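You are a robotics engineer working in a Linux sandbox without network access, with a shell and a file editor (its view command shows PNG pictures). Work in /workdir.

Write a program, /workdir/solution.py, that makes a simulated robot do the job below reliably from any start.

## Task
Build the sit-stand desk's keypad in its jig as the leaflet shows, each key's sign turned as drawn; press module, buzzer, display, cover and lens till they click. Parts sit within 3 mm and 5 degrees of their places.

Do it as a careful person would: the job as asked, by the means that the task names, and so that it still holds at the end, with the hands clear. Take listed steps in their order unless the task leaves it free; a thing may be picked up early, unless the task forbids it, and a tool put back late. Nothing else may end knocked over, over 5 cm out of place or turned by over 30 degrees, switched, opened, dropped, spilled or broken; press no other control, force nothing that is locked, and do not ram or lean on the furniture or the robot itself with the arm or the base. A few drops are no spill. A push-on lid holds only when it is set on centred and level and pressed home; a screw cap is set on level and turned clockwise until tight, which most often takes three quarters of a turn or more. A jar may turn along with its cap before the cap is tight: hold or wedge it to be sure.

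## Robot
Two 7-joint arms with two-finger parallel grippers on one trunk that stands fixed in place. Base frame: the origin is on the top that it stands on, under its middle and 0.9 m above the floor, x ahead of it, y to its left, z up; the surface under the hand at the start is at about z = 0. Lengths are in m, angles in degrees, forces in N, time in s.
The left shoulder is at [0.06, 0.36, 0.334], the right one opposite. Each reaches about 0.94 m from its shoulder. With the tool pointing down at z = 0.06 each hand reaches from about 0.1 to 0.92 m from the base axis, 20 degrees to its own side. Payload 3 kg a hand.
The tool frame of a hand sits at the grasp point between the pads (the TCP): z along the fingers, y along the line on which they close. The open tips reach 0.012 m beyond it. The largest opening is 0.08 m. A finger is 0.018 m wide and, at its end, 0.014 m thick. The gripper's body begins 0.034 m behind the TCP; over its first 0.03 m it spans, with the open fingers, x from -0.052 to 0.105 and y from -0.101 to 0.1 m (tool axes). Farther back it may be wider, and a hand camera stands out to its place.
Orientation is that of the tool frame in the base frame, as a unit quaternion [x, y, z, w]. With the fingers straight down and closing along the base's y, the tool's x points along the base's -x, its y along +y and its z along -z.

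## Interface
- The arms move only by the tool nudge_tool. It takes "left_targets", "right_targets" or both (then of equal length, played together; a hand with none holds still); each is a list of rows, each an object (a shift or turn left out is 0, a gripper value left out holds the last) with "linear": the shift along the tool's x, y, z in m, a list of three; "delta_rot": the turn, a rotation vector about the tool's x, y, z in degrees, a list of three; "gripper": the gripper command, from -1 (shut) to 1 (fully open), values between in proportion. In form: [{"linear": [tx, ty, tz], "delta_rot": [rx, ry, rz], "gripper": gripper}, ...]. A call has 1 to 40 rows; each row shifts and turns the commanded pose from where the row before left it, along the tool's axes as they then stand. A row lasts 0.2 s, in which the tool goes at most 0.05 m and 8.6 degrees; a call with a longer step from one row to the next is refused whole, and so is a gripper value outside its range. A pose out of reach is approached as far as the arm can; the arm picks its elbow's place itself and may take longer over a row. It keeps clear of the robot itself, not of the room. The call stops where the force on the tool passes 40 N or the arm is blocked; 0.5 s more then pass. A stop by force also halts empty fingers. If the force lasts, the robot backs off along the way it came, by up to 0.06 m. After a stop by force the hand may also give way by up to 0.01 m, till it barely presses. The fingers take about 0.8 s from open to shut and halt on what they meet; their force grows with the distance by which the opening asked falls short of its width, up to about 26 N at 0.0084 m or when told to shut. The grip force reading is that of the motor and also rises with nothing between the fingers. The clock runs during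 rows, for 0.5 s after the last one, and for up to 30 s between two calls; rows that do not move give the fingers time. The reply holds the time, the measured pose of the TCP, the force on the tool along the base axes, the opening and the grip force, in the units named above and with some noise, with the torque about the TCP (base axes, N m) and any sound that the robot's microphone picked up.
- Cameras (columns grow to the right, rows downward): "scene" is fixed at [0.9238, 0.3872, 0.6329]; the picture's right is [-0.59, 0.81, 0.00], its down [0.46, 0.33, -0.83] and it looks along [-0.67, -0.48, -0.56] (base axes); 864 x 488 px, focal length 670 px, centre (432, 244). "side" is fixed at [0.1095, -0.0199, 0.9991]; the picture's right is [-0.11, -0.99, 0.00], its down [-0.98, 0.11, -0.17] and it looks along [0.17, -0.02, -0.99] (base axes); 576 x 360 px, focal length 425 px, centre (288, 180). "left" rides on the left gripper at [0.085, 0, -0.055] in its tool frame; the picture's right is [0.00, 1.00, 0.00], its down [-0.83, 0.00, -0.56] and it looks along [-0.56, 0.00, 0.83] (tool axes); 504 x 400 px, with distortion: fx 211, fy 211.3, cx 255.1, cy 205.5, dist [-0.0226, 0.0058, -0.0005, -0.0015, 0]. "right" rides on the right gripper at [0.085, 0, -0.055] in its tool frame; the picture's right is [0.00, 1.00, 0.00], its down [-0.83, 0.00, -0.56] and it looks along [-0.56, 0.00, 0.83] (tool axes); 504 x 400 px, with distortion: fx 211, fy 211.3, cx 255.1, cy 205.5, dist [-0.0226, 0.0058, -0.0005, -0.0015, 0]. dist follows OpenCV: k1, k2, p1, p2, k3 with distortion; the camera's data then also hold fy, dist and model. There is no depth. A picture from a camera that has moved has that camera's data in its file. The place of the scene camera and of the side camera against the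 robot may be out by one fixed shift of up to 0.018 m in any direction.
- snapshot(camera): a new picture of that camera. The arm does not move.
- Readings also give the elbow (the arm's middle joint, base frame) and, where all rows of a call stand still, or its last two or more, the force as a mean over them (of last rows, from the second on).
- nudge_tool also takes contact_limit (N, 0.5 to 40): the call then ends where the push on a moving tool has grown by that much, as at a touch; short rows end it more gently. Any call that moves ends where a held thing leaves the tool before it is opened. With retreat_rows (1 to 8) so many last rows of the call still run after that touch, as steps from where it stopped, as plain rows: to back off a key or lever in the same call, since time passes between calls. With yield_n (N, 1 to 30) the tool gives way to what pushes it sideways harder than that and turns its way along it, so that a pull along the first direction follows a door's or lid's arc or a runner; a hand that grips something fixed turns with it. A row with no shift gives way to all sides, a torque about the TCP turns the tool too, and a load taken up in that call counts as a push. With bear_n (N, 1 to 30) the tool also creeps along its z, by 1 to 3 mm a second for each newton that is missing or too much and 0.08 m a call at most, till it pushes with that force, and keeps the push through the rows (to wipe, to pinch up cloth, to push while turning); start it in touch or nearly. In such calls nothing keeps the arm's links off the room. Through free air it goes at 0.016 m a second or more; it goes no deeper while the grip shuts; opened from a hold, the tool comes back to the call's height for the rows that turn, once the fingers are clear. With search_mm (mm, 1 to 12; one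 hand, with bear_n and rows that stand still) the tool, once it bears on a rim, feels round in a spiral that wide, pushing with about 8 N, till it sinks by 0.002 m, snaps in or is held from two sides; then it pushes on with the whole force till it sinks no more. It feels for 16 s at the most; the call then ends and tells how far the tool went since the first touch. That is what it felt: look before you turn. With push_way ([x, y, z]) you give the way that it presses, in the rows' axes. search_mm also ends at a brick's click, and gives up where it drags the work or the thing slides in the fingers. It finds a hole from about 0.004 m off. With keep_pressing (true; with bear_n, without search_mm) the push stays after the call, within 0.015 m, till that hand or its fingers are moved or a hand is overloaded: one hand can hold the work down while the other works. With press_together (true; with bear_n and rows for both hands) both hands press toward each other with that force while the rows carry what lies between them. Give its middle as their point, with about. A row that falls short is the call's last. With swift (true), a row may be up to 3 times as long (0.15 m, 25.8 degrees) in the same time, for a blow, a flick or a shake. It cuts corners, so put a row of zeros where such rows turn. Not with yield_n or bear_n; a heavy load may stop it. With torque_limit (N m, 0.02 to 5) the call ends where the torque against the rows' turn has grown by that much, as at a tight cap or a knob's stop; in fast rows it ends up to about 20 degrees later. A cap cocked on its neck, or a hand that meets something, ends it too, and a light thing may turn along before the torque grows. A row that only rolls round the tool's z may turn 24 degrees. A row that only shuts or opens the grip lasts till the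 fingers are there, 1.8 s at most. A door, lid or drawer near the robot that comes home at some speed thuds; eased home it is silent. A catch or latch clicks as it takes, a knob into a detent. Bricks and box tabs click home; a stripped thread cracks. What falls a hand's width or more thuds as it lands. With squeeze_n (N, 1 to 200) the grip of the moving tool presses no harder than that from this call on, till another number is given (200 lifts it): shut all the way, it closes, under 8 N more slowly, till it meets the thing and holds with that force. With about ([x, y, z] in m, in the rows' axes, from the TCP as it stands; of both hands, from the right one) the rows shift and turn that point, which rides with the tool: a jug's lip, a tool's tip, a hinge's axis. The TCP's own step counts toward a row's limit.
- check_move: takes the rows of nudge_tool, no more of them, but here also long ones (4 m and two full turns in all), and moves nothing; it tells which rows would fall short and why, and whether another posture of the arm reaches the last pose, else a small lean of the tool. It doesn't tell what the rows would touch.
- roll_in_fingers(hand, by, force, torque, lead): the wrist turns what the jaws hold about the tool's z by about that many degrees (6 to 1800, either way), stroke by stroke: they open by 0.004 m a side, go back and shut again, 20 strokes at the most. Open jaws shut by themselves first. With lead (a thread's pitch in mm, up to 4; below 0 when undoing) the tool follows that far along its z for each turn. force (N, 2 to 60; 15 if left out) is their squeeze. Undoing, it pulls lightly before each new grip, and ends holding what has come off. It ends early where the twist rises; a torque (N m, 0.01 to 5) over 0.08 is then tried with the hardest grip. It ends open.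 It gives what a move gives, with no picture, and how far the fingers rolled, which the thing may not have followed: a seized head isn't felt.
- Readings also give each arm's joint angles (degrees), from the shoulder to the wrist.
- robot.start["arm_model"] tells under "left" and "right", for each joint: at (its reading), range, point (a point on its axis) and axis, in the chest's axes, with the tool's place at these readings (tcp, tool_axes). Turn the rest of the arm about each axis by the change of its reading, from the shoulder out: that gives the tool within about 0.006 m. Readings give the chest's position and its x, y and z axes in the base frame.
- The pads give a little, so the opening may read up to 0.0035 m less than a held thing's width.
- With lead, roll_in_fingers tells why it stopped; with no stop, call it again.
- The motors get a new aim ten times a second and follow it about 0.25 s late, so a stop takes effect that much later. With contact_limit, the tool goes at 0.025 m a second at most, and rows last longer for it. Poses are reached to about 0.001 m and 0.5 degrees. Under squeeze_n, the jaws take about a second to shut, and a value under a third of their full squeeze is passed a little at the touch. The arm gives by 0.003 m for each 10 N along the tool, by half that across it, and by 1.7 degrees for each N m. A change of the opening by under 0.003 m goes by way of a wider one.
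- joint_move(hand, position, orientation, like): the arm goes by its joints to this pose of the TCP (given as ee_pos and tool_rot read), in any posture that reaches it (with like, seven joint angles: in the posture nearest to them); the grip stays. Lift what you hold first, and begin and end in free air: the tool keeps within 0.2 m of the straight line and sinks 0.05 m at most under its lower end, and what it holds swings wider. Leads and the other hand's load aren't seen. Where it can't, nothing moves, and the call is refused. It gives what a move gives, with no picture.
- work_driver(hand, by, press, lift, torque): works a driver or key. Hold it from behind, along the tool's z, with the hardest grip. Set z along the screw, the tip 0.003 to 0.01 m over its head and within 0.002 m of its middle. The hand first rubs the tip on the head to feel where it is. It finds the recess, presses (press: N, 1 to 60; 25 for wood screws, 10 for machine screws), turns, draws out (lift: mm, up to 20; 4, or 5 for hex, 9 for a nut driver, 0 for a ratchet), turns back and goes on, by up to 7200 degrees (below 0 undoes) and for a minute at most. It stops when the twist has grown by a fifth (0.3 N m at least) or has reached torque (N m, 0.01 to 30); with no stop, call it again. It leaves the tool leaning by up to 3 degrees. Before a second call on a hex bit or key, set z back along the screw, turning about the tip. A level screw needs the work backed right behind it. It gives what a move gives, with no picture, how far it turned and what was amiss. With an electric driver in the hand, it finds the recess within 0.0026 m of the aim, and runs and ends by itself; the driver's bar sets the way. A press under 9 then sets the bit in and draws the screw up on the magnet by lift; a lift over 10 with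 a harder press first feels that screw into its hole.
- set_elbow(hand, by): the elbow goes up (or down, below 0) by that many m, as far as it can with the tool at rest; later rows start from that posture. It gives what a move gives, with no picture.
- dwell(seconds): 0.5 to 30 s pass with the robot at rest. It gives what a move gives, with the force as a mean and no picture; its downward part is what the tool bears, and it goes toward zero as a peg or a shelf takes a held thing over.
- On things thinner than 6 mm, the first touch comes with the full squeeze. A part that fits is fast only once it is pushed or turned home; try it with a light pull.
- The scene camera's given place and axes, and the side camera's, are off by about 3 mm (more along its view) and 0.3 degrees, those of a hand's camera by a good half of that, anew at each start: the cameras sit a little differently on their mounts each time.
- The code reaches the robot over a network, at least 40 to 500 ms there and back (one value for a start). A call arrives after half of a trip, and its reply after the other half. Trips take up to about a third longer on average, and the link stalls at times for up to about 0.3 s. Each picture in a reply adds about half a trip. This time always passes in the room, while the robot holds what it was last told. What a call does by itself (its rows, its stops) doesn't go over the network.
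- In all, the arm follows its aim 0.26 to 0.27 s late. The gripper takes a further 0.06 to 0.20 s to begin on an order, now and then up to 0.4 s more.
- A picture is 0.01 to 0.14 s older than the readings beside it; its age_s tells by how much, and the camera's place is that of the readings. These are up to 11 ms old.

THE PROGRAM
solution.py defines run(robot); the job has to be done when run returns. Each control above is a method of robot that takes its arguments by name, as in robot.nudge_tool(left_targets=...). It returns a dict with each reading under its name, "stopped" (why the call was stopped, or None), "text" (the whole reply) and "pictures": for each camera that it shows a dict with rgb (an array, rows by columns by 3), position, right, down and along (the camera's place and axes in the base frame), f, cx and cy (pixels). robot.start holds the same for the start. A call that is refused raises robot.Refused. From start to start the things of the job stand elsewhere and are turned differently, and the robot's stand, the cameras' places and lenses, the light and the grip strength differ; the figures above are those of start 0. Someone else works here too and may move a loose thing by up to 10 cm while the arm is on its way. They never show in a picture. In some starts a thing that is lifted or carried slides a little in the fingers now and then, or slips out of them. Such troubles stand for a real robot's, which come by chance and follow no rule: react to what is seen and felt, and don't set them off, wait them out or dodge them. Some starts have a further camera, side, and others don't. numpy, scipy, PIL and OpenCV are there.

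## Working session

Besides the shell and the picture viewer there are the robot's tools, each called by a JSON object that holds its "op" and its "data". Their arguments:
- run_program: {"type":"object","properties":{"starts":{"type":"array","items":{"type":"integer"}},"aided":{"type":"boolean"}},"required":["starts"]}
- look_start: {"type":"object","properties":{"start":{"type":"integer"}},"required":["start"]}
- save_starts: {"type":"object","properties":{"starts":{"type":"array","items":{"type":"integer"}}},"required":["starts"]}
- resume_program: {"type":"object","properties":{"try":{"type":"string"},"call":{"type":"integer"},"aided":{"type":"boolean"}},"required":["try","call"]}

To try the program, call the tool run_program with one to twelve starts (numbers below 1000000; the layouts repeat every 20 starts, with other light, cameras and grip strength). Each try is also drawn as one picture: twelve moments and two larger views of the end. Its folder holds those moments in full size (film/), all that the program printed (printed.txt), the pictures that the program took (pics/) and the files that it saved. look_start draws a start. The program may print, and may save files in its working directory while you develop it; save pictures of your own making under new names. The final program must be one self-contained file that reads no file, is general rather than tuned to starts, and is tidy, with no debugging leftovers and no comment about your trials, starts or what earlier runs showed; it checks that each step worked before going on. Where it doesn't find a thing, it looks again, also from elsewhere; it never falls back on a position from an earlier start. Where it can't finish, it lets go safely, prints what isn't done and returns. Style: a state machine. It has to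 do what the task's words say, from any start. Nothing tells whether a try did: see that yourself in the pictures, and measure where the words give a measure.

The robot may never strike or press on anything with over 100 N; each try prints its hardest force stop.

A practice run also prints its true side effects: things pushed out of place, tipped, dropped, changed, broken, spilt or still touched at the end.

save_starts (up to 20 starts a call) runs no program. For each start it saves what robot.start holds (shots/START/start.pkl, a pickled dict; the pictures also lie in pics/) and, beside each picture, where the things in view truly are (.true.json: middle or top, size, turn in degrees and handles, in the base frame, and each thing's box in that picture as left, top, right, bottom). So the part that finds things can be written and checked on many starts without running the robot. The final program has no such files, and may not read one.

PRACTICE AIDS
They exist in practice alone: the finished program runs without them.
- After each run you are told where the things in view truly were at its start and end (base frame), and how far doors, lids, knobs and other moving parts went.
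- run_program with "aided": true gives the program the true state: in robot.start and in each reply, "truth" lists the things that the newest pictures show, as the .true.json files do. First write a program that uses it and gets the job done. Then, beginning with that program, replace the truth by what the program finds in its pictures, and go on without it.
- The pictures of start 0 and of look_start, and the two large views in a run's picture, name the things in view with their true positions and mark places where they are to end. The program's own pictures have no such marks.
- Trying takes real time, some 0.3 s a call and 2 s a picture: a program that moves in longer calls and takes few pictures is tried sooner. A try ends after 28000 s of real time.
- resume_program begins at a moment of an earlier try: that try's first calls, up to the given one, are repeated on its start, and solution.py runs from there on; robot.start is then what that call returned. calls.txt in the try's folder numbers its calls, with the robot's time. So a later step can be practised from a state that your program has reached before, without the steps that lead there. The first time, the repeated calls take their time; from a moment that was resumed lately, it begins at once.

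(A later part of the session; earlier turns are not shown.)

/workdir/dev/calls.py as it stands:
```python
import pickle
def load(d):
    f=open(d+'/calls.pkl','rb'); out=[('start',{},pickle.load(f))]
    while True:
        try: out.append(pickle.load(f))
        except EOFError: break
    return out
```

```bash
cd /workdir && cat src/e_bench.py src/f_arm.py
```

```text
# ---------------------------------------------------------------- the work place

TABLE = Block.of((-1000, 2000), (-2000, 2000), (-1000, TABLE_TOP / MM))
MAST = [Block.of((-30, 70), (-50, 50), (0, 50), round=True), Block.of((-5, 45), (-25, 25), (0, 900), round=True),
        Block.of((0, 90), (-27, 27), (100, 130))]
SURROUNDINGS = [Block.of((-1000, 2000), (side * 610, side * 2000), (0, 100)) for side in (-1, 1)]
HAND = [Block.of((-24, 24), (-102, 102), (-50, -34)), Block.of((-33, 33), (-102, 102), (-110, -50)),
        Block.of((-52, -28), (-18, 18), (-82, -46)), Block.of((30, 112), (-26, 26), (-100, -46)),
        Block.of((-55, 55), (-55, 55), (-260, -100), round=True)]
KEEP_OFF = [97] * 6 + [92, 89, 101, 84, 100]        # mm between a base's axis and each block of fingers and hand
SEARCH_ORDER = [(BOARD, COVER, FRAME), (LENS, DISPLAY, SIT, STAND, DOME), (MODULE, ARROW), (BUZZER,)]
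FOUND = 0.47        # the least score at which a thing counts as seen


@cache
def finger_skin(opening_mm):
    return np.concatenate([block.skin(2.5 * MM) for block in finger_blocks(opening_mm * MM)])


@cache
def hand_skin(opening_mm):
    """Points over the fingers and, with a margin, over the rest of the hand."""
    return np.concatenate([finger_skin(opening_mm)] + [block.at(np.eye(4), 1.5 * MM).skin(9 * MM) for block in HAND])


@cache
def keep_offs(opening_mm):
    """Points over the hand, and how far each of them stays from the axis of an arm's base."""
    skins = [block.skin(15 * MM) for block in finger_blocks(opening_mm * MM) + HAND]
    return np.concatenate(skins), np.repeat(KEEP_OFF, [len(skin) for skin in skins]) * MM


def hand_points(opening, held=None, grip=None):
    points = hand_skin(round(opening / MM))
    return points if held is None else np.r_[points, apply(grip, held.kind.shape.skin)]


def clearance(points, blocks, enough):
    """The least distance between points and blocks, as far as it is less than enough."""
    points = points[np.argsort(points[:, 2])]
    for block in blocks:
        low, high = block.bounds
        near = points[:np.searchsorted(points[:, 2], high[2] + enough)]
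        near = near[((near > low - enough) & (near < high + enough)).all(1)]
        if len(near):
            enough = min(enough, block.distance(near).min())
    return enough


def is_clear(points, blocks, margin):
    return clearance(points, blocks, margin) >= margin


class Bench:
    """What is known of the work place."""

    def __init__(self):
        self.mat = self.leaflet = self.jig = None
        self.risers = []
        self.loose = []
        self.built = {}         # for each step that is done, its part
        self.mistaken = []      # things that a closer look did not bear out

    def assembly(self):
        return [] if self.jig is None else [Thing(JIG, self.jig), *self.built.values()]

    def place_of(self, step):
        """Where a step's part belongs, going by the part that guides it."""
        keypad = self.jig
        for other, thing in self.built.items():
            if thing.kind is step.guide:
                keypad = thing.pose @ inverse(other.pose)
        return flat_pose([*keypad[:2, 3], BOARD_SEAT], yaw_of(keypad)) @ step.pose

    def line_up(self, guide, views, blocks):
        """Measures a guide anew, since the keypad has some play in its jig."""
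        for thing in self.built.values():
            if thing.kind is guide:
                others = [block for other in self.built.values() if other is not thing for block in other.blocks(MM)]
                fit = fit_shape(guide.shape, thing.pose, views, (1, 1, 0.05, 0.02, 0.02, 0.3), (3, 2, 1.5), blocks + others)
                if fit.count > 40 and fit.score > 0.55:
                    thing.pose = fit.pose

    def measure_placed(self, step, views):
        """The part of a step as it lies at its place."""
        kind, shape = step.kind, step.kind.shape
        self.line_up(step.guide, views, shape.blocks_at(self.place_of(step), 2 * MM))
        place = self.place_of(step)
        blocks = [block for other, thing in self.built.items()
                  if other is not step and thing.kind not in (BOARD, COVER) for block in thing.blocks()]

        def fit_from(start):
            return fit_shape(shape, slide(shape, start, views, 2 * MM, blocks).pose, views,
                             (1, 1, 1, 3, 3, 2), (3, 2, 1.5), blocks)

        fit = max((fit_from(shifted(place, rise * MM * Z)) for rise in (0, 2, 4, 6)),
                  key=lambda fit: fit.score - 10 * abs(fit.pose[2, 3] - place[2, 3]))
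        turned = [fit_from(shape.turned(fit.pose, rotation)) for rotation in lookalikes(kind)[1:] if rotation[2, 2] > 0]
        fit = max([fit] + [other for other in turned if other.score > fit.score + 0.05], key=lambda fit: fit.score)
        return Thing(kind, fit.pose, fit.score * min(1.0, 0.3 + 1.4 * colour_share(kind, fit.pose, views, blocks)))

    def record(self, step, pose):
        """Notes a step as done, with its part lying level at its seat."""
        height = self.place_of(step)[2, 3]
        self.built[step] = Thing(step.kind, flat_pose([*pose[:2, 3], height], yaw_of(pose)))

    def offset(self, step, thing):
        """How far a thing is from a step's place: sideways, upward, and its turn or tilt in degrees."""
        pose = inverse(self.place_of(step)) @ thing.pose
        yaw = wrap(yaw_of(pose), step.kind.period) if step.kind.period else 0
        return np.linalg.norm(pose[:2, 3]), pose[2, 3], max(abs(yaw), tilt_of(pose))

    def is_on_place(self, step, thing):
        """Whether a thing lies over a step's place, if not yet home."""
        return np.less(self.offset(step, thing), (2 * MM, 6 * MM, 20)).all()

    def solids(self, but=None):
        """The blocks of the jig and of all parts."""
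        return [block for thing in self.assembly() + self.loose if thing is not but for block in thing.blocks()]

    def fixtures(self):
        """The blocks of all that is not to be moved."""
        standing = [block.at(np.eye(4), 3 * MM) for block in [*MAST, *SURROUNDINGS, self.leaflet] if block]
        built = [block for thing in self.assembly() for block in thing.blocks()]
        return [block for block in [TABLE, self.mat] if block] + self.risers + standing + built

    def obstacles(self, but=None):
        return self.fixtures() + [block for thing in self.loose if thing is not but for block in thing.blocks(MM)]

    def missing(self):
        kinds = [step.kind for step in STEPS if step not in self.built]
        for thing in self.loose:
            if thing.kind in kinds:
                kinds.remove(thing.kind)
        return kinds

    def beyond_mat(self, place):
        """How far a place lies outside the mat's outline, and the direction away from the mat."""
        distances = self.mat.distance(np.r_[place[:2], -1] + MM * np.array([NEITHER, X, Y]))
        return distances[0], unit(np.r_[distances[1:] - distances[0], 0])

    def supports(self, kind, place, but=None):
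        """The levels and slopes on which a thing may rest at a place."""
        radius = kind.shape.size.max() / 2 + 4 * MM
        slopes = (12, 24) if kind.small else (4, 9)
        beyond, outward = self.beyond_mat(place)
        found = []
        if beyond < radius:
            found += [(MAT_TOP, NEITHER)] + [(MAT_TOP + RISER, NEITHER)] * (kind in RISERS)
        if beyond > -radius:
            found.append((TABLE_TOP, NEITHER))
        if abs(beyond) < radius:
            found += [(TABLE_TOP, np.cross(Z, outward) * slope) for slope in slopes]
        tops = {round(block.pose[2, 3] + block.half[2], 3) for block in self.solids(but) + self.risers
                if block.distance(np.r_[place[:2], block.pose[2, 3]][None])[0] < 0.6 * radius}
        found += [(top, NEITHER) for top in tops]
        if tops:
            found += [(level, axis * slopes[0] * 1.5) for level in (found[0][0], *sorted(tops)[:2])
                      for axis in (X, Y, -X, -Y)]
        return found

    def restings(self, kind, eye, point, rotation, but=None):
        """The poses in which a thing may rest whose top is seen from an eye toward a point."""
        poses = []
        for level, slope in self.supports(kind, point, but):
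            leaning = turn(slope) @ rotation
            top = 2 * apply(kind.shape.resting(point, leaning, level), kind.shape.centre)[2] - level
            place = eye + (point - eye) * (eye[2] - top) / (eye[2] - point[2])
            poses.append(kind.shape.resting(place, leaning, level))
        return poses

    def guesses(self, kind, count, views, top, taken):
        sightings = [sighting for rest in rests_of(kind) for sighting in top.candidates(kind, rest, count, taken)]
        return [recognise(kind, self.restings(kind, eye, point, rotation), best_views(point, views))
                for eye, point, rotation in sightings if best_views(point, views)]

    def find_jig(self, views):
        """The jig's rough pose, from single pictures, since the cameras are not yet matched to each other."""
        fits = [fit_shape(JIG.shape, make_pose(point, rotation), [view], (4, 4, 3, 0.5, 0.5, 2), (6, 4, 3, 2, 1.5))
                for _, point, rotation in TopView(views, JIG_TOP).candidates(JIG, np.eye(3), 3, [self.leaflet])
                for view in best_views(point, views)]
        best = max(fits, key=lambda fit: fit.evidence, default=None)
        if best is None or best.score < 0.55:
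            return None
        return flat_pose([*best.pose[:2, 3], JIG_TOP], -90 + wrap(yaw_of(best.pose) + 90, 180))

    def search(self, views, kinds, on_things=False):
        """Looks for one thing for each entry of kinds, and adds those that it finds."""
        top, kinds = TopView(views, 17 * MM), list(kinds)
        for group in SEARCH_ORDER:
            covered = [thing for thing in self.assembly() + self.loose if not on_things or thing.kind.small]
            taken = [self.leaflet] + [block for thing in covered for block in thing.blocks(-2 * MM * on_things)]
            guesses = [guess for kind in group if kind in kinds
                       for guess in self.guesses(kind, kinds.count(kind) + 1 + 2 * kind.small, views, top, taken)]
            for guess in sorted(guesses, key=lambda guess: -guess.score):
                others = [thing for thing in self.assembly() + self.loose if thing.kind is not FRAME or not on_things]
                others += [thing for thing in self.mistaken if thing.kind is guess.kind]
                if guess.score > FOUND and guess.kind in kinds and not any(map(guess.overlaps, others)):
                    kinds.remove(guess.kind)
                    self.add(guess)

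    def add(self, thing):
        self.loose.append(thing)
        if thing.kind in RISERS and abs(thing.pose[2, 3] - MAT_TOP - RISER) < 2 * MM and tilt_of(thing.pose) < 2:
            if self.beyond_mat(thing.centre)[0] < 0 and np.linalg.norm(thing.centre - self.jig[:3, 3]) > 0.06:
                self.risers += [block.at(thing.pose) for block in RISERS[thing.kind]]

    def measure(self, thing, views):
        """Measures a loose thing anew, from close pictures. Tells whether it is still there."""
        kind, centre = thing.kind, thing.centre
        blocks = self.solids(but=thing)
        upright = [turn(Z, yaw_of(thing.pose))] if tilt_of(thing.pose) < 45 else []
        starts = [thing.pose] + [kind.shape.resting(centre, rotation, level) for rotation in upright
                                 for level, slope in self.supports(kind, centre, thing) if not slope.any()]
        best = recognise(kind, starts, views, blocks, 4 * MM)
        if best.score < 0.6 or tilt_of(best.pose) > 5:
            top = TopView(views, centre[2] + kind.shape.size[2] / 2, centre, kind.shape.size[0] / 2 + 0.03)
            for rest in rests_of(kind):
                for eye, point, rotation in top.candidates(kind, rest, 1, self.solids(but=thing)):
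                    guess = recognise(kind, self.restings(kind, eye, point, rotation, thing), views, blocks, 4 * MM)
                    if guess.score > best.score + 0.03:
                        best = guess
        thing.pose, thing.score = best.pose, best.score
        return best.score > FOUND

    def drop_vanished(self, views):
        """Forgets the loose things that the pictures should show and do not."""
        for thing in list(self.loose):
            near = [view for view in best_views(thing.centre, views) if np.linalg.norm(view.eye - thing.centre) < 0.2]
            if near:
                fit = fit_shape(thing.kind.shape, thing.pose, near, (2, 2, 1, 2, 2, 3), blocks=self.solids(but=thing))
                if fit.count > 30 and fit.score < 0.25:
                    self.loose.remove(thing)


# ---------------------------------------------------------------- arms

DOWN = np.diag([-1.0, 1.0, -1.0])
GIVE = 0.3 * MM         # of the arm, along the tool, for each newton
WRIST_BACK, WRIST_ASIDE = 0.21, 0.088       # where the wrist lies from the TCP
FOLDED, STRETCHED = 0.215, 0.8              # how near to the shoulder and how far from it the wrist gets
ROOMY = 0.35                                # how far from the base the wrist turns freely
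EASY_POSTURE = [0, -10, 0, 140, 0, 50, 0]


class Trouble(Exception):
    """A step did not go as planned; the job takes it up again."""


def tool_pose(position, yaw, pitch=0.0):
    """The tool pointing down; a pitch above zero lifts the camera's side."""
    return make_pose(position, turn(Z, yaw) @ turn(Y, pitch) @ DOWN)


def looking_at(point, yaw, pitch, distance):
    """The tool pose from which the hand's camera looks straight at a point."""
    tool = tool_pose(NEITHER, yaw, pitch)
    return shifted(tool, point - apply(tool @ CAMERA, distance * Z))


def backed_off(tool, distance):
    return shifted(tool, -distance * tool[:3, 2])


class Arm:
    """One arm: keeps track of its commanded pose and turns poses into rows."""

    def __init__(self, robot, side):
        self.robot, self.side = robot, side
        self.sign = 1 if side == 'left' else -1
        start = robot.start
        self.shoulder = np.array(start['chest position']) + start['arm_model'][side]['point'][0]
        self.bases = self.shoulder[:2] * [[1, 1], [1, -1]]
        self.rest = tool_pose((0.3, 0.62 * self.sign, 0.2), 0)
        self.mount = Mount()
        self.clicks = 0
        self.read(start)
        self.aim, self.width = self.pose, self.opening

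    def read(self, reply):
        self.stopped = reply.get('stopped') or ''
        self.pose = make_pose(reply[self.side + '_ee_pos'],
                              Rotation.from_quat(reply[self.side + '_tool_rot']).as_matrix())
        self.opening = reply[self.side + '_opening']
        self.force = np.array(reply[self.side + '_force'])
        self.joints = reply[self.side + '_joint angles']
        self.clicks += sum(str(reply.get('heard')).count(sound) for sound in ('snap', 'click'))

    @property
    def resting(self):
        return gap_between(self.pose, self.rest)[0] < 0.03

    @property
    def wound_up(self):
        """Whether the upper arm or the forearm is rolled so far round that little is in reach."""
        return max(abs(self.joints[2]), abs(self.joints[4])) > 110

    def wrist(self, pose):
        """A pose as yaw, lean and twist; the yaw is counted the way that the wrist can get there."""
        lean = swing(-Z, pose[:3, 2])
        yaw = yaw_of(make_pose(rotation=turn(-lean) @ pose[:3, :3] @ DOWN))
        reach = pose[:3, 3] - self.shoulder
        middle = np.degrees(np.arctan2(reach[1], reach[0])) - 45 * self.sign
        return middle + wrap(yaw - middle), lean, abs(wrap(yaw - middle))

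    def effort(self, pose):
        """How awkward it is for the arm to work at a pose and to rise from it; beyond 10 it is not worth trying."""
        reach = apply(pose, -WRIST_BACK * Z) - self.shoulder
        risen = reach + Z * np.clip(-reach[2], 0, 0.05)

        def passes(post):
            along = np.clip((post - self.bases[0]) @ reach[:2] / (reach[:2] @ reach[:2]), 0, 1)
            return np.linalg.norm(self.bases[0] + along * reach[:2] - post)

        fold = (risen @ risen + WRIST_ASIDE ** 2 - FOLDED ** 2) / (
            2 * WRIST_ASIDE * np.sqrt(risen @ risen - (risen @ pose[:3, 2]) ** 2 + 1e-9))
        if fold < 0.5 or np.linalg.norm(reach) > STRETCHED or passes(MAST[1].pose[:2, 3]) < 0.1:
            return np.inf
        tightness = (max(0, 1.1 - fold) / 0.18, max(0, 0.195 - passes(self.bases[1])) / 0.018)
        return (np.square(tightness).sum() + (self.wrist(pose)[2] / 150) ** 4
                + ((np.linalg.norm(reach[:2]) - 0.44) / 0.3) ** 2)

    def crowding(self, pose, opening):
        """A cost like the effort, for a hand that comes near the base of either arm."""
        base = self.bases[np.linalg.norm(self.bases - pose[:2, 3], axis=1).argmin()]
        if np.linalg.norm(pose[:2, 3] - base) > 0.26:
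            return 0.0
        points, least = keep_offs(round(opening / MM))
        room = (np.linalg.norm(apply(pose, points)[:, :2] - base, axis=1) - least).min()
        return (max(0, 6 * MM - room) / (3 * MM)) ** 2

    def strain(self, pose, opening):
        return self.effort(pose) + self.crowding(pose, opening)

    def roomy(self, pose):
        """The pose, moved so far from the arm's own base that the hand is free to rise and to turn."""
        away = (apply(pose, -WRIST_BACK * Z) - self.shoulder) * [1, 1, 0]
        return shifted(pose, unit(away) * max(0, ROOMY - np.linalg.norm(away)))

    def course(self, start, goal):
        """Points from start to goal: a straight line, bent where it comes near the arm's own base."""
        points = np.linspace(start, goal, 41) - self.shoulder
        radii = np.hypot(points[:, 0], points[:, 1])
        points[:, :2] *= np.maximum(1, min(ROOMY, radii[0], radii[-1]) / radii)[:, None]
        return points + self.shoulder

    def path(self, start, goals, step, turn_step=7.5):
        poses = []
        for goal in goals:
            (yaw0, lean0, _), (yaw1, lean1, _) = self.wrist(start), self.wrist(goal)
            distance, angle = gap_between(start, goal)
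            if angle < 30 and distance < 0.1:
                yaw1 = yaw0 + wrap(yaw1 - yaw0)
            course = self.course(start[:3, 3], goal[:3, 3])
            length = 40 * np.linalg.norm(np.diff(course, axis=0), axis=1).max()
            sweep = abs(yaw1 - yaw0) + np.linalg.norm(lean1 - lean0)
            count = max(1, int(np.ceil(max(length / step, sweep / turn_step) - 1e-6)))
            for t in np.arange(1, count + 1) / count:
                rotation = turn(lean0 + t * (lean1 - lean0)) @ turn(Z, yaw0 + t * (yaw1 - yaw0)) @ DOWN
                poses.append(make_pose([np.interp(40 * t, np.arange(41), c) for c in course.T], rotation))
            start = goal
        return poses

    @staticmethod
    def rows(start, poses):
        steps = [inverse(a) @ b for a, b in zip([start] + poses, poses)]
        return [{'linear': s[:3, 3].tolist(), 'delta_rot': turn_of(s[:3, :3]).tolist()} for s in steps]

    def send(self, rows, end, **options):
        """Runs rows that should end at a pose. Tells whether they did."""
        reply = self.robot.nudge_tool(**{self.side + '_targets': rows}, **options)
        self.read(reply)
        distance, angle = gap_between(self.pose, end)
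        self.aim = end if not self.stopped and distance < 3 * MM and angle < 1 else self.pose
        return not self.stopped and distance < 12 * MM and angle < 4

    def move(self, *goals, step=0.04, **options):
        poses = self.path(self.aim, goals, step)
        for first in range(0, len(poses), 40):
            piece = poses[first:first + 40]
            if not self.send(self.rows(self.aim, piece), piece[-1], **options):
                return False
        return True

    def can_reach(self, *goals):
        paths = (self.path(self.aim, goals, 0.04 * scale, 7.5 * scale) for scale in (1, 2, 4, 8))
        rows = self.rows(self.aim, next(poses for poses in paths if len(poses) <= 40))
        try:
            reply = self.robot.check_move(**{self.side + '_targets': rows})
        except self.robot.Refused:
            return False
        return 'short' not in reply['text']

    def move_by_joints(self, goal):
        """Goes to a pose in free air, into an easy posture."""
        orientation = Rotation.from_matrix(goal[:3, :3]).as_quat().tolist()
        try:
            self.read(self.robot.set_elbow(hand=self.side, by=0.3))
            self.read(self.robot.joint_move(hand=self.side, position=goal[:3, 3].tolist(),
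                                            orientation=orientation, like=EASY_POSTURE))
        except self.robot.Refused as refusal:
            print(f'The {self.side} arm keeps its posture: {refusal}')
        self.aim = self.pose

    def settle(self, goal, gains=(0.7, 0.45, 0.3)):
        """Brings the tool onto a goal close by. It lands with some scatter, so the corrections fade."""
        for gain in gains:
            miss = goal[:3, 3] - self.pose[:3, 3]
            twist = turn_of(goal[:3, :3] @ self.pose[:3, :3].T)
            self.move(make_pose(self.aim[:3, 3] + gain * miss, turn(gain * twist) @ self.aim[:3, :3]))

    def feel(self, shift, limit=3, step=2 * MM):
        """Shifts the tool slowly. Tells whether it got there without a touch."""
        return self.move(shifted(self.aim, shift), step=step, contact_limit=limit)

    def bear(self, force, shifts=(NEITHER,) * 8, **options):
        """Pushes along the fingers with a force while the tool shifts, then eases off where it has got to."""
        self.send([{'linear': (shift @ self.aim[:3, :3]).tolist()} for shift in shifts], self.aim,
                  bear_n=force, **options)
        if not self.stopped:
            push = max(0.0, -self.force @ self.pose[:3, 2])
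            self.send([{'linear': [0, 0, -GIVE * push]}], self.pose)

    def wiggle(self, centre, radius):
        """Bears lightly on the work and circles round a place, so that a part on a rim drops in."""
        circle = [centre + radius * turn(Z, angle) @ X for angle in range(0, 361, 30)]
        self.bear(3, np.diff([self.pose[:3, 3], *[centre] * 3, *circle, *[centre] * 3], axis=0) * [1, 1, 0])

    def set_width(self, width):
        self.width = float(np.clip(width, 0, FULL_OPENING))
        self.send([{'gripper': 2 * self.width / FULL_OPENING - 1}, {}, {}], self.aim)

    def grip(self):
        """Closes the fingers gently on a thing, and then with the full squeeze."""
        self.send([{'gripper': -1}], self.aim, squeeze_n=6)
        self.send([{'gripper': -1}, {}], self.aim, squeeze_n=200)

    def look(self):
        picture = self.robot.snapshot(camera=self.side)['pictures'][self.side]
        return View(picture, self.pose, self.width, self.mount)
```

```bash
cd /workdir && cat dev/st.py dev/q2.py dev/trace.py dev/cl.py dev/summ.py
```

```text
# bench from a run's states.pkl
exec(open('/workdir/dev/lib.py').read())
from calls import load
ALL={s.kind.name:s.kind for s in STEPS}
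def states(d):
    f=open(d+'/states.pkl','rb'); out=[]
    while True:
        try: out.append(pickle.load(f))
        except EOFError: return out
def rundir(a): return _g.glob('/workdir/runs/'+a.replace(':','_start'))[0]
class Rb: start=pickle.load(open('/workdir/shots/0/start.pkl','rb'))
def bench_at(d,n):
    s=[s for s in states(d) if s[0]<=n][-1]; b=Bench()
    b.loose=[Thing(ALL[k],p,sc) for k,p,sc in s[2]]
    b.built={STEPS[i]:Thing(STEPS[i].kind,p) for i,p in s[3].items()}; b.jig=s[4]
    b.mat,b.leaflet,*b.risers=[Block(**v) for v in s[5]]
    arms=[Arm(Rb,'right'),Arm(Rb,'left')]
    for a,(e,o,w) in zip(arms,s[6]): a.pose=a.aim=a.rest; a.mount.error=e; a.mount.offsets=[o]*99; a.mount.white=w
    return b,arms
def view_at(c,i,arms):
    n,kw,r=c[i]; side=kw['camera']; j=max(k for k in range(i) if side+'_ee_pos' in c[k][2] and c[k][0]!='check_move')
    return View(r['pictures'][side],tool_of(c[j][2],side),c[j][2][side+'_opening'],arms[side=='left'].mount)
def why(b,pts,but=None):
    names={id(TABLE):'table',id(b.mat):'mat'}
    for i,bl in enumerate(b.obstacles(but)):
        d=bl.distance(pts)
        if d.min()<0.0004: print('    hits',names.get(id(bl),i),np.round(bl.pose[:3,3]*1e3),np.round(bl.half*1e3),'by %.1f'%(d.min()*1e3),'at',np.round(pts[d.argmin()]*1e3))
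# plans offline: python3 dev/q2.py 020:37,172,module[,index]
exec(open('/workdir/dev/st.py').read())
def desc(p):
    g=grip_of(p.thing,p.grasp); a=p.arm
    c=apply(inverse(p.grasp)@p.thing.pose,p.thing.kind.body.pose[:3,3])*1e3
    yaw,lean,_=a.wrist(p.grasp); pitch=lean@turn(Z,yaw)@Y
    return '%s %s%s %s c%.1f r%.1f e%.1f cr%.1f yaw%.0f p%.0f o%.0f at%s bite%.1f lay%s'%(a.side[0],p.thing.kind.name[:8],np.round(p.thing.centre[:2]*1e3),'direct' if p.seat is not None else 'bar' if p.bar else 'shift',p.cost,p.risk,a.effort(p.grasp),a.crowding(p.grasp,p.opening),yaw,pitch,p.opening*1e3,np.round(c,1),bite_in(p.thing.kind,g)*1e3,np.round(best_pitch(g)))
if __name__=='__main__':
  for arg in sys.argv[1:]:
    a,n,name,*idx=arg.split(','); b,arms=bench_at(rundir(a),int(n)); pl=Planner(b,arms)
    things=[t for t in b.loose if name in t.kind.name]
    if idx: things=[things[int(i)] for i in idx]
    step=next(s for s in STEPS if s.kind is things[0].kind and s not in b.built)
    print(arg,[np.round(t.centre*1e3) for t in things]); t=time.time(); k=0
    for i,P in enumerate(pl.plans(step,things)):
        L=list(itertools.islice(P,2))
        for p in L: print('   ',i,'%.0fs'%(time.time()-t),desc(p))
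        if L and L[0].seat is None:
            p=L[0]; t1=time.time(); b.loose.remove(p.thing); g=grip_of(p.thing,p.grasp); T=next(pl.layings(p.arm,p.thing,g,width_in(p.thing.kind,g)),None); b.loose.append(p.thing)
            print('        laying',T is not None and pp(T@make_pose(rotation=DOWN)),'%.1fs'%(time.time()-t1))
        k+=bool(L)
        if k>=2 or L and i==0: break
    print('    total %.0fs'%(time.time()-t))


# ================= development only: logs the states
def pp(P): return ' '.join('%.2f'%v for v in np.r_[P[:3,3]*1e3,turn_of(P[:3,:3]@turn(Z,-yaw_of(P)))[:2],yaw_of(P)])
def _wrap(cls,name,after=None,before=None):
    f=getattr(cls,name)
    def g(*a,**k):
        b=before(*a,**k) if before else None
        r=f(*a,**k)
        if after: after(r,b,*a,**k)
        return r
    setattr(cls,name,g)
def _state_before(name):
    def f(job):
        globals()['JOB']=job
        log(f'{name} #{REC._n} t={REC.clock} cpu={_time.process_time():.0f} {job.arm.side} {job.step.kind.name if job.step else ""}')
        if name in('CHOOSE_GRASP','NEXT_STEP'):
            _pickle.dump((REC._n,name,[(t.kind.name,t.pose,t.score) for t in job.bench.loose],{STEPS.index(s):t.pose for s,t in job.bench.built.items()},job.bench.jig,[vars(b) for b in (job.bench.mat,job.bench.leaflet,*job.bench.risers)],[(a.mount.error,np.median(a.mount.offsets,axis=0),a.mount.white) for a in job.arms]),_STATES); _STATES.flush()
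    return f
_STATES=open('states.pkl','wb')
for _s in State:
    if _s is not State.END: _wrap(Job,_s.name.lower(),before=_state_before(_s.name))
_wrap(Job,'choose_grasp',after=lambda r,b,j: r in(State.PICK,State.INSPECT) and log('   plan',j.plan.arm.side,j.plan.thing.kind.name,'direct' if j.plan.seat is not None else 'shift','cost %.1f'%j.plan.cost,'open %.0f'%(j.plan.opening*1e3),'grasp',pp(j.plan.grasp@make_pose(rotation=DOWN))))
_wrap(Job,'calibrate',after=lambda r,b,j: log('   jig',pp(r),j.arm.mount.error*[1e3,1e3,1e3,1,1,1,1e2]))
_wrap(Bench,'add',after=lambda r,b,s,t: log('   found',t.kind.name,pp(t.pose),'%.2f'%t.score))
_wrap(Bench,'measure',before=lambda s,t,v:t.pose,after=lambda r,b,s,t,v: log('   measure',t.kind.name,pp(t.pose),'%.2f'%t.score,'moved %.1f'%(np.linalg.norm(t.pose[:3,3]-b[:3,3])*1e3),len(v)))
_wrap(Bench,'drop_vanished',before=lambda s,v:list(s.loose),after=lambda r,b,s,v:[log('   vanished',t.kind.name,pp(t.pose)) for t in b if t not in s.loose])
_wrap(Bench,'measure_placed',after=lambda r,b,s,st,v: log('   placed',st.kind.name,pp(inverse(s.place_of(st))@r.pose),'%.2f'%r.score,len(v)))
_wrap(Bench,'line_up',after=lambda r,b,s,g,v,bl:[log('   guide',g.name,pp(inverse(s.jig)@t.pose)) for t in s.built.values() if t.kind is g])
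def _z(j):
    if j.held and j.plan.seat is not None and _STATE_NOW()=='insert': return pp(inverse(j.bench.place_of(j.step))@j.arm.pose@j.grip@inverse(j.plan.seat)@j.step.pose)
    return pp(j.arm.pose@make_pose(rotation=DOWN))
def _STATE_NOW():
    import sys
    f=sys._getframe()
    while f:
        if f.f_code.co_name=='insert': return 'insert'
        f=f.f_back
for _n in('feel','bear'):
    _wrap(Arm,_n,after=lambda r,b,a,*x,_n=_n,**k: log('  ',_n,r,x[0] if _n=='bear' else '',k or '',_z(JOB),a.force))
_wrap(Arm,'settle',after=lambda r,b,a,g,**k: log('   settle',np.round((a.pose[:3,3]-g[:3,3])*1e3,1),'%.1f'%gap_between(a.pose,g)[1]))
_wrap(Arm,'grip',after=lambda r,b,a: log('   closed %.1f'%(a.opening*1e3)))
_wrap(Job,'unwind',before=lambda j:(pp(j.arm.pose@make_pose(rotation=DOWN)),np.round(j.arm.joints)),after=lambda r,b,j: log('   unwound',j.arm.side,*b,'->',pp(j.arm.pose@make_pose(rotation=DOWN)),np.round(j.arm.joints)))
_fit=fit_shape
def fit_shape(shape,start,views,freedom,*a,**k):
    r=_fit(shape,start,views,freedom,*a,**k)
    if freedom[1]==0.2: _G.append((r,views[0]))
    return r
_G=[]
def _grip(r,b,j,v):
    if _G:
        for f in (_G[0][0],max((g[0] for g in _G[1:]),key=lambda f:f.score)):
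            c=j.held.kind.shape.centre; e=v.tool@j.grip
            log('   inhand',np.round(v.tool[:3,:3].T@(apply(f.pose,c)-apply(e,c))*1e3,1),np.round(v.tool[:3,:3].T@turn_of(f.pose[:3,:3]@e[:3,:3].T),1),'%.2f'%f.score,f.count)
    _G.clear()
_wrap(Job,'measure_held',after=_grip)
_print=print
def print(*a):
    log('PRINT',*a); _print(*[str(x)[:110] for x in a])
# prints calls: python3 dev/cl.py 018:26 213 218
exec(open('/workdir/dev/st.py').read())
c=load(rundir(sys.argv[1]))
for i in range(int(sys.argv[2]),int(sys.argv[3])+1):
    n,kw,r=c[i]; side='left' if 'left_targets' in kw or kw.get('hand')=='left' else 'right'
    if n=='snapshot': print(i,'snap',kw['camera']); continue
    rows=kw.get(side+'_targets',[]); o={k:v for k,v in kw.items() if 'targets' not in k}
    if n=='check_move': print(i,'check',len(rows),r['text'][:150]); continue
    print(i,n[:5],side[0],len(rows),o or '','g%.2f'%rows[0]['gripper'] if rows and 'gripper' in rows[0] else '','t%.1f'%r['clock'],pp(tool_of(r,side)@make_pose(rotation=DOWN)),'F',r[side+'_force'],'M',r[side+'_moment'],'o%.1f'%(r[side+'_opening']*1e3),r[side+'_finger_force'],[round(x) for x in r[side+'_joint angles']],(r.get('stopped') or '')[:50],r.get('heard') or '')
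# compact summary of runs: per step time, states, prints
import sys,re,glob
from collections import Counter
for d in [d for a in sys.argv[1:] for d in sorted(glob.glob(f'/workdir/runs/{a}*'))]:
    L=open(d+'/log.txt').read().split('\n'); print('==',d.split('/')[-1],L[-2] if len(L)>1 else '')
    cur=None; out=[]
    for i,l in enumerate(L):
        m=re.match(r'([A-Z_]+) #(\d+) t=([\d.]+) cpu=\d+ (\w+) ?(.*)',l)
        if m:
            if m[1]=='NEXT_STEP' or cur is None:
                if cur: cur['t1']=float(m[3])
                cur=dict(t0=float(m[3]),t1=None,c=Counter(),name='survey',p=[],line=i+1,w=0,chk=0,placed=''); out.append(cur)
            elif m[5]: cur['name']=m[5]+'/'+m[4][0]
            cur['c'][m[1]]+=1; cur['t1']=float(m[3])
        elif cur:
            if l.startswith('PRINT'): cur['p'].append(f'L{i+1}:'+l[6:].split(': ',1)[-1][:48])
            elif l.startswith('   bear None 3'): cur['w']+=1
            elif l.startswith('   unwound'): cur['p'].append('unw')
            elif 'search_mm' in l: cur['w']+=10
            elif ' check]' in l: cur['chk']+=1
            elif l.startswith('Traceback'): cur['p'].append('CRASH '+' | '.join(x.strip() for x in L[i:] if x.strip())[-420:])
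    s=[]
    for c in out:
        x={k:v for k,v in c['c'].items() if k in('SEARCH','LAY_DOWN','PRESS','RECOVER') or k in('INSPECT','INSERT','CARRY','SURVEY') and v>1}
        txt='%s %.0f'%(c['name'].replace('key ','').replace('circuit ','').replace('radio ','').replace(' key',''),c['t1']-c['t0'])+(' w%d'%c['w'] if c['w'] else '')+(' c%d'%c['chk'] if c['chk']>5 else '')
        if x or c['p']: txt+=' [L%d '%c['line']+' '.join(f'{k[:5]}{v}' for k,v in x.items())+(' '+'; '.join(c['p'][:5]) if c['p'] else '')+']'
        s.append(txt)
    print('  '+', '.join(s))
```

```bash
cd /workdir && cat src/a_geometry.py src/b_shapes.py
```

```text
import itertools
from collections import Counter
from dataclasses import dataclass, field
from enum import Enum, auto
from functools import cache, cached_property

import cv2
import numpy as np
from scipy.optimize import differential_evolution
from scipy.spatial.transform import Rotation

MM = 0.001
X, Y, Z = np.eye(3)


# ---------------------------------------------------------------- geometry

def unit(v):
    return v / (np.linalg.norm(v, axis=-1, keepdims=True) + 1e-12)


def turn(axis, degrees=1.0):
    """Rotation matrix about an axis; with one argument, from a rotation vector in degrees."""
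    return Rotation.from_rotvec(np.asarray(axis, float) * degrees, degrees=True).as_matrix()


def turn_of(rotation):
    return Rotation.from_matrix(rotation).as_rotvec(degrees=True)


def wrap(degrees, period=360.0):
    return (degrees + period / 2) % period - period / 2


def angle_between(a, b):
    return float(np.degrees(np.arccos(np.clip(unit(a) @ unit(b), -1, 1))))


def swing(a, b):
    """Rotation vector (degrees) of the shortest turn from direction a to direction b."""
    return unit(np.cross(a, b)) * angle_between(a, b)


def make_pose(position=(0, 0, 0), rotation=None):
    pose = np.eye(4)
    pose[:3, 3] = position
    if rotation is not None:
        pose[:3, :3] = rotation
    return pose


def flat_pose(position, yaw):
    return make_pose(position, turn(Z, yaw))


def inverse(pose):
    return make_pose(-pose[:3, :3].T @ pose[:3, 3], pose[:3, :3].T)


def apply(pose, points):
    return np.asarray(points) @ pose[:3, :3].T + pose[:3, 3]


def shifted(pose, shift):
    return make_pose(pose[:3, 3] + shift, pose[:3, :3])


def yaw_of(pose):
    return float(np.degrees(np.arctan2(pose[1, 0] - pose[0, 1], pose[0, 0] + pose[1, 1])))


def tilt_of(pose):
    return angle_between(pose[:3, 2], Z)


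def gap_between(a, b):
    """Distance and angle between two poses."""
    return (float(np.linalg.norm(a[:3, 3] - b[:3, 3])),
            float(np.linalg.norm(turn_of(a[:3, :3].T @ b[:3, :3]))))


@dataclass
class Block:
    """A solid box, or a cylinder along its z."""
    pose: np.ndarray
    half: np.ndarray
    round: bool = False

    @staticmethod
    def of(x, y, z, round=False):
        """From three (low, high) ranges in mm."""
        ranges = np.sort(np.array([x, y, z], float)) * MM
        return Block(make_pose(ranges.mean(1)), np.ptp(ranges, axis=1) / 2, round)

    def at(self, pose, grow=0.0):
        return Block(pose @ self.pose, self.half + grow, self.round)

    @cached_property
    def bounds(self):
        reach = np.abs(self.pose[:3, :3]) @ self.half
        return self.pose[:3, 3] - reach, self.pose[:3, 3] + reach

    def distance(self, points):
        """Distance from the surface, below zero inside."""
        local = np.abs(apply(inverse(self.pose), points))
        beyond = local - self.half
        if self.round:
            beyond = np.c_[np.hypot(local[:, 0], local[:, 1]) - self.half[0], beyond[:, 2]]
        return np.linalg.norm(np.maximum(beyond, 0), axis=1) + np.minimum(beyond.max(1), 0)

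    def hides(self, points, eye):
        """Which of the points the block hides from the eye."""
        to_local = inverse(self.pose)
        start = apply(to_local, points)
        way = apply(to_local, eye) - start + 1e-12
        a, b = (-self.half - start) / way, (self.half - start) / way
        enter, leave = np.minimum(a, b).max(1), np.maximum(a, b).min(1)
        if self.round:
            length = (way[:, :2] ** 2).sum(1)
            nearest = -(start[:, :2] * way[:, :2]).sum(1) / length
            miss = ((start[:, :2] + nearest[:, None] * way[:, :2]) ** 2).sum(1)
            chord = np.sqrt(np.maximum(self.half[0] ** 2 - miss, 0) / length)
            enter, leave = np.maximum(enter, nearest - chord), np.minimum(leave, nearest + chord)
        return np.maximum(enter, 0) < np.minimum(leave, 1)

    def skin(self, spacing):
        """Points spread over the surface."""
        ticks = [np.linspace(-1, 1, 2 * int(np.ceil(h / spacing)) + 1) for h in self.half]
        grid = np.stack(np.meshgrid(*ticks), -1).reshape(-1, 3)
        grid = grid[(np.abs(grid) > 1 - 1e-9).any(1)]
        if self.round:
            grid[:, :2] = unit(grid[:, :2]) * np.abs(grid[:, :2]).max(1, keepdims=True)
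        return apply(self.pose, grid * self.half)


# ---------------------------------------------------------------- the parts and the leaflet's steps

class Shape:
    """A rigid thing as a camera sees it: points along its edges, and the solids that hide them.

    Measures are given in mm. An edge point shows when either of its two normals faces the camera.
    """

    def __init__(self, spacing):
        self.spacing = spacing
        self.edges = np.zeros((0, 4, 3))
        self.blocks = []

    def add(self, points, tangents, first, second):
        rows = np.stack(np.broadcast_arrays(np.asarray(points) * MM, tangents, first, second), 1)
        self.edges = np.concatenate([self.edges, rows])
        return self

    def line(self, a, b, first=Z, second=Z):
        a, b = np.array(a, float), np.array(b, float)
        count = max(1, int(np.linalg.norm(b - a) / self.spacing))
        along = (np.arange(count)[:, None] + 1) / (count + 1)
        return self.add(a + (b - a) * along, unit(b - a), first, second)

    def polygon(self, corners, z):
        for a, b in zip(corners, corners[1:] + corners[:1]):
            self.line((*a, z), (*b, z))
        return self

    def rect(self, x, y, length, width, z, face=Z, wall=0):
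        """A level rectangle. It shows with its face, or with its wall (1 outer, -1 inner)."""
        centre, half = np.array([x, y, z], float), np.array([length, width, 0]) / 2
        for out, along in ((X, Y), (Y, X), (-X, Y), (-Y, X)):
            middle = centre + out * half
            self.line(middle - along * half, middle + along * half, face, wall * out)
        return self

    def circle(self, x, y, radius, z, face=Z, wall=0):
        angles = np.linspace(0, 2 * np.pi, max(10, int(6.3 * radius / self.spacing)), endpoint=False)
        out = np.c_[np.cos(angles), np.sin(angles), 0 * angles]
        return self.add([x, y, z] + radius * out, np.cross(Z, out), face, wall * out)

    def solid(self, length, width, low, high, round=False, at=(0, 0)):
        self.blocks.append(Block.of((at[0] - length / 2, at[0] + length / 2),
                                    (at[1] - width / 2, at[1] + width / 2), (low, high), round))
        return self

    def box(self, length, width, low, high, foot=True):
        self.rect(0, 0, length, width, high, Z, 1).solid(length, width, low, high)
        if foot:
            self.rect(0, 0, length, width, low, -Z, 1)
        if high - low > 3:
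            for i, j in itertools.product((-1, 1), repeat=2):
                corner = (i * length / 2, j * width / 2)
                self.line((*corner, low), (*corner, high), i * X, j * Y)
        return self

    def drum(self, radius, low, high, foot=True):
        self.circle(0, 0, radius, high, Z, 1).solid(2 * radius, 2 * radius, low, high, round=True)
        return self.circle(0, 0, radius, low, -Z, 1) if foot else self

    @cached_property
    def skin(self):
        return np.concatenate([block.skin(max(2 * MM, block.half.max() / 8)) for block in self.blocks])

    @cached_property
    def centre(self):
        return (self.skin.min(0) + self.skin.max(0)) / 2

    @cached_property
    def size(self):
        return np.ptp(self.skin, axis=0)

    def blocks_at(self, pose, grow=0.0):
        return [block.at(pose, grow) for block in self.blocks]

    def turned(self, pose, rotation):
        """The pose after a turn about the shape's centre, given in the shape's own axes."""
        return pose @ make_pose(self.centre - rotation @ self.centre, rotation)

    def resting(self, place, rotation, level):
        """The pose in which the shape rests on a level, with its centre over a place."""
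        position = np.r_[place[:2], 0] - rotation @ self.centre
        position[2] = level - (self.skin @ rotation[2]).min()
        return make_pose(position, rotation)

    def seen_from(self, eye):
        """The edge points that show from an eye in the shape's own frame, and their tangents."""
        to_eye = unit(eye - self.edges[:, 0])
        facing = np.einsum('nij,nj->ni', self.edges[:, 2:], to_eye).max(1) > 0.15
        points, tangents = self.edges[facing, 0], self.edges[facing, 1]
        for block in self.blocks:
            way, radius = eye - block.pose[:3, 3], block.half[0]
            if block.round and block.half[2] > 2 * MM and np.hypot(*way[:2]) > 0.4 * np.linalg.norm(way):
                angles = np.arctan2(way[1], way[0]) + np.array([-1, 1]) * np.arccos(radius / np.hypot(*way[:2]))
                sides = [[radius * np.cos(a), radius * np.sin(a), z * block.half[2]]
                         for a in angles for z in np.linspace(-0.7, 0.7, 5)]
                points = np.r_[points, apply(block.pose, sides)]
                tangents = np.r_[tangents, np.tile(Z, (len(sides), 1))]
        shown = np.ones(len(points), bool)
        for block in self.blocks:
            shown &= ~block.at(np.eye(4), -0.3 * MM).hides(points, eye)
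        return points[shown], tangents[shown]


# Places on the keypad in mm: x runs from the display's end to the keys' end, y to the rear.
KEYS_X = (-22, 12, 46, 80)
PINS = ((-5, 18.5), (63, -18.5))
DISPLAY_AT, MODULE_AT, BUZZER_AT, FRAME_AT = (-68, 10.4), (-89, -14.4), (-57, -14.4), (29, 0)
NEITHER = np.zeros(3)


def jig_shape():
    """The wooden jig with the keypad's shell in it; its origin is level with the wood's top."""
    shape = Shape(5).solid(227.2, 75.2, -7, 0).rect(0, 0, 211.2, 59.2, 0)
    shape.rect(0, 0, 227.2, 75.2, 0, NEITHER, -1).rect(0, 0, 227.2, 75.2, 0, NEITHER, 1)
    for pin in PINS:
        shape.solid(4, 4, 0, 8, round=True, at=pin)
    return shape


def board_shape():
    shape = Shape(2.5).solid(202, 50, 0, 1.6).rect(0, 0, 201.6, 49.8, 1.6, NEITHER, -1)
    for x in KEYS_X:
        shape.circle(x, 0, 10.56, 3.7, NEITHER, -1).circle(x, 0, 8.44, 3.7, NEITHER, 1).circle(x, 0, 6.1, 1.9)
    shape.circle(*BUZZER_AT, 8.0, 3.7, NEITHER, -1).circle(*BUZZER_AT, 6.3, 3.7, NEITHER, 1)
    for x, y in PINS:
        shape.circle(x, y, 2.6, 1.6)
    return shape


def frame_shape():
    shape = Shape(3).box(134.8, 46, 0, 10.5)
    for z, face in ((10.5, Z), (0, -Z)):
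        for x in KEYS_X:
            shape.rect(x - FRAME_AT[0], 0, 26.75, 26.75, z, face)
        for x, y in PINS:
            shape.circle(x - FRAME_AT[0], y, 2.5, z, face)
    return shape


def cover_shape():
    shape = Shape(3).box(209.7, 58, 0, 13.7).rect(*DISPLAY_AT, 43.8, 22.2, 13.7)
    for x in KEYS_X:
        shape.rect(x, 0, 23.7, 23.7, 13.7)
    return shape


def key_shape(sign, head=None):
    shape = Shape(1.6).box(21.6, 21.6, 4.1, 15.6, foot=False).box(26.1, 26.1, 0, 4.1)
    shape.rect(0, 0, 18, 18, 0, -Z).polygon(sign, 15.6)
    return shape.circle(*head, 15.6) if head else shape


@dataclass(eq=False)
class Kind:
    """A kind of part. The fingers hold it by the first solid of its shape."""
    name: str
    shape: Shape
    colour: tuple           # logarithms of red / green, blue / green and brightness, against the table
    tips: float = 0         # mm from the part's bottom up to the fingertips
    period: int = 360       # degrees after which it is the same again; 0 if it is round

    @property
    def body(self):
        return self.shape.blocks[0]

    @cached_property
    def sides(self):
        """Points over the faces that the pads may touch."""
        return self.body.skin(max(0.8 * MM, self.body.half.max() / 25))

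    @property
    def small(self):
        return self.shape.size[0] < 0.06


GREY = (-0.09, 0.14)
MAT_COLOUR = (-0.31, 0.38, -0.5)
JIG = Kind('jig', jig_shape(), (*GREY, -0.95))
BOARD = Kind('circuit board', board_shape(), (-0.65, -0.38, -0.75), tips=-1)
MODULE = Kind('radio module', Shape(1.2).box(17.8, 11.8, 0, 8.4).rect(0, 0, 11.9, 9, 9.5).solid(12, 9, 8, 9.5),
              (-0.5, 0.7, -0.6), tips=3.5, period=180)
BUZZER = Kind('buzzer', Shape(1.0).drum(5.7, 0, 9.4).circle(0, 0, 1.2, 9.4), (-0.03, 0.04, -1.3),
              tips=3.5, period=0)
DISPLAY = Kind('display', Shape(2).box(45.8, 23.9, 0, 10).rect(0, 0, 43.5, 21.6, 10), (-0.04, 0.02, -1.0),
               tips=3.5, period=180)
DOME = Kind('key dome', Shape(1.0).drum(7.9, 0, 7.2).drum(5.4, 7.2, 9.6, foot=False), (0.31, -0.28, -0.1),
            tips=3, period=0)
FRAME = Kind('key frame', frame_shape(), (-0.03, 0.03, 0.15), tips=3.5, period=180)
ARROW = Kind('arrow key', key_shape([(0, 6.6), (7.2, -5.6), (-7.2, -5.6)]), (*GREY, -0.55), tips=8)
SIT = Kind('sit key', key_shape([(-3.6, 2.7), (-0.9, 2.7), (-0.9, -1.7), (4.6, -1.9), (4.8, -8.7), (2.1, -8.7),
                                 (2.1, -4.5), (-3.4, -4.3)], (-2, 6, 2.6)), (-0.6, 0.72, -0.7), tips=8)
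STAND = Kind('stand key', key_shape([(-2.9, 3.9), (2.9, 3.9), (2.8, -9.3), (-2.8, -9.3)], (0, 6.9, 2.55)),
             (-0.88, -0.47, -0.8), tips=8)
COVER = Kind('cover', cover_shape(), (*GREY, -0.85), tips=5)
LENS = Kind('lens', Shape(2).box(49.4, 26.6, 2.9, 4.9).solid(43, 21, 0, 2.9), (0.74, -0.04, -1.3),
            tips=1.8, period=180)


@dataclass(eq=False)
class Step:
    """One part's place on the keypad, in mm from the middle of the board's underside."""
    kind: Kind
    at: tuple
    seat: float             # height of the part's bottom when it is home
    entry: float            # how far above that it first meets its guides
    guide: Kind             # the part that it is lined up with
    yaw: float = 0
    clicks: bool = False
    floor: float = 0        # height, over the seat, of what lies under the fingertips

    @property
    def pose(self):
        return flat_pose(np.array([*self.at, self.seat]) * MM, self.yaw)


STEPS = [
    Step(BOARD, (0, 0), 0, 12, JIG, floor=1.3),
    Step(MODULE, MODULE_AT, 1.6, 3, BOARD, clicks=True),
    Step(BUZZER, BUZZER_AT, 1.6, 3, BOARD, clicks=True),
    Step(DISPLAY, DISPLAY_AT, 1.6, 3, BOARD, clicks=True),
    *[Step(DOME, (x, 0), 1.6, 3, BOARD) for x in KEYS_X],
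    Step(FRAME, FRAME_AT, 1.6, 11, BOARD),
    Step(ARROW, (KEYS_X[0], 0), 7.1, 5, FRAME),
    Step(ARROW, (KEYS_X[1], 0), 7.1, 5, FRAME, yaw=180),
    Step(SIT, (KEYS_X[2], 0), 7.1, 5, FRAME),
    Step(STAND, (KEYS_X[3], 0), 7.1, 5, FRAME),
    Step(COVER, (0, 0), 1.6, 10, FRAME, clicks=True),
    Step(LENS, DISPLAY_AT, 12.4, 3, COVER, clicks=True, floor=2.9),
]

# Heights as the arms read them.
TABLE_TOP, MAT_TOP, JIG_TOP, BOARD_SEAT = 0.5 * MM, 9.0 * MM, 16.0 * MM, 15.2 * MM

# The board and the lens are laid out on two risers each.
RISER = 8 * MM
RISERS = {kind: [Block.of((x - 4, x + 4), (-half, half), (-8, 0)) for x in (-apart, apart)]
          for kind, apart, half in ((BOARD, 57, 30), (LENS, 13, 17))}

# A bar between two key holes: its place along the part, and its width.
BARS = {COVER: (-5 * MM, 10.3 * MM), FRAME: (0, 7.25 * MM)}
```

```bash
cd /workdir && sed -i "s/\[Block(\*\*v) for v in s\[5\]\]/[Block(v['pose'],v['half'],v['round']) for v in s[5]]/" dev/st.py && grep -n "PRINT\|CHOOSE\|RECONS\|SEARCH\|found\|NEXT" runs/023_start36/log.txt | head -80; python3 dev/q2.py 023:36,200,buzzer
```

```text
6:   found key frame 290.18 -47.81 9.14 0.00 -0.00 113.89 0.86
7:   found circuit board 380.00 134.94 17.17 -0.01 -0.00 -90.03 0.84
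8:   found cover 380.27 -134.70 9.55 0.45 -0.35 -90.22 0.80
9:   found lens 290.24 -261.77 16.82 0.00 -0.00 89.60 0.79
10:   found stand key 247.06 -286.42 8.77 0.00 0.00 11.39 0.78
11:   found sit key 332.21 -267.43 9.08 0.00 -0.00 74.12 0.78
12:   found key dome 203.07 268.06 9.04 -0.00 0.00 -0.00 0.77
13:   found key dome 307.32 114.78 9.38 0.00 0.00 0.00 0.76
14:   found key dome 312.24 202.79 9.34 -0.00 0.00 0.00 0.76
15:   found display 311.24 303.69 9.10 -0.00 -0.00 172.26 0.74
16:   found key dome 433.78 29.13 8.42 -5.40 89.84 93.44 0.68
17:   found radio module 183.36 172.00 8.86 -0.00 0.00 81.85 0.74
18:   found arrow key 291.18 -206.51 9.31 -0.00 -0.00 -171.47 0.74
19:   found buzzer 163.92 278.94 9.19 0.00 -0.00 0.00 0.79
20:NEXT_STEP #102 t=101.9 cpu=29 right 
21:CHOOSE_GRASP #102 t=101.9 cpu=29 right circuit board
25:CHOOSE_GRASP #112 t=131.8 cpu=29 right circuit board
41:NEXT_STEP #136 t=155.8 cpu=30 right circuit board
42:CHOOSE_GRASP #136 t=155.8 cpu=30 right radio module
46:CHOOSE_GRASP #146 t=163.9 cpu=30 right radio module
68:NEXT_STEP #174 t=188.2 cpu=30 right radio module
69:CHOOSE_GRASP #174 t=188.2 cpu=30 right buzzer
70:RECONSIDER #174 t=188.2 cpu=30 right buzzer
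71:PRINT buzzer: there is no way to take it
74:SEARCH #179 t=196.4 cpu=30 right buzzer
75:   found buzzer 164.16 279.28 9.08 0.00 0.00 0.00 0.69
76:CHOOSE_GRASP #188 t=204.0 cpu=32 right buzzer
77:RECONSIDER #188 t=204.0 cpu=33 right buzzer
78:PRINT buzzer: there is no way to take it
81:SEARCH #193 t=214.3 cpu=33 right buzzer
82:   found buzzer 164.49 279.38 9.06 -0.00 0.00 0.00 0.74
83:   found arrow key 217.23 73.97 27.37 1.23 70.01 -89.21 0.55
84:CHOOSE_GRASP #201 t=220.0 cpu=35 right buzzer
88:CHOOSE_GRASP #210 t=228.2 cpu=37 right buzzer
89:RECONSIDER #210 t=228.2 cpu=37 right buzzer
90:PRINT buzzer: there is no way to take it
93:SEARCH #215 t=237.3 cpu=37 right buzzer
94:   found buzzer 164.05 279.32 9.10 0.00 0.00 0.00 0.74
95:CHOOSE_GRASP #224 t=244.6 cpu=40 right buzzer
96:RECONSIDER #224 t=244.6 cpu=40 right buzzer
97:PRINT buzzer: there is no way to take it
100:SEARCH #229 t=254.8 cpu=40 right buzzer
101:   found buzzer 164.19 279.30 9.08 0.00 0.00 0.00 0.77
102:CHOOSE_GRASP #237 t=260.5 cpu=42 right buzzer
104:PRINT Not done: buzzer, display, key dome, key dome, key dome, key dome, key frame, arrow key, arrow key, sit key, stand key, cover, lens
023:36,200,buzzer [array([164., 279.,  14.])]
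    total 0s
```

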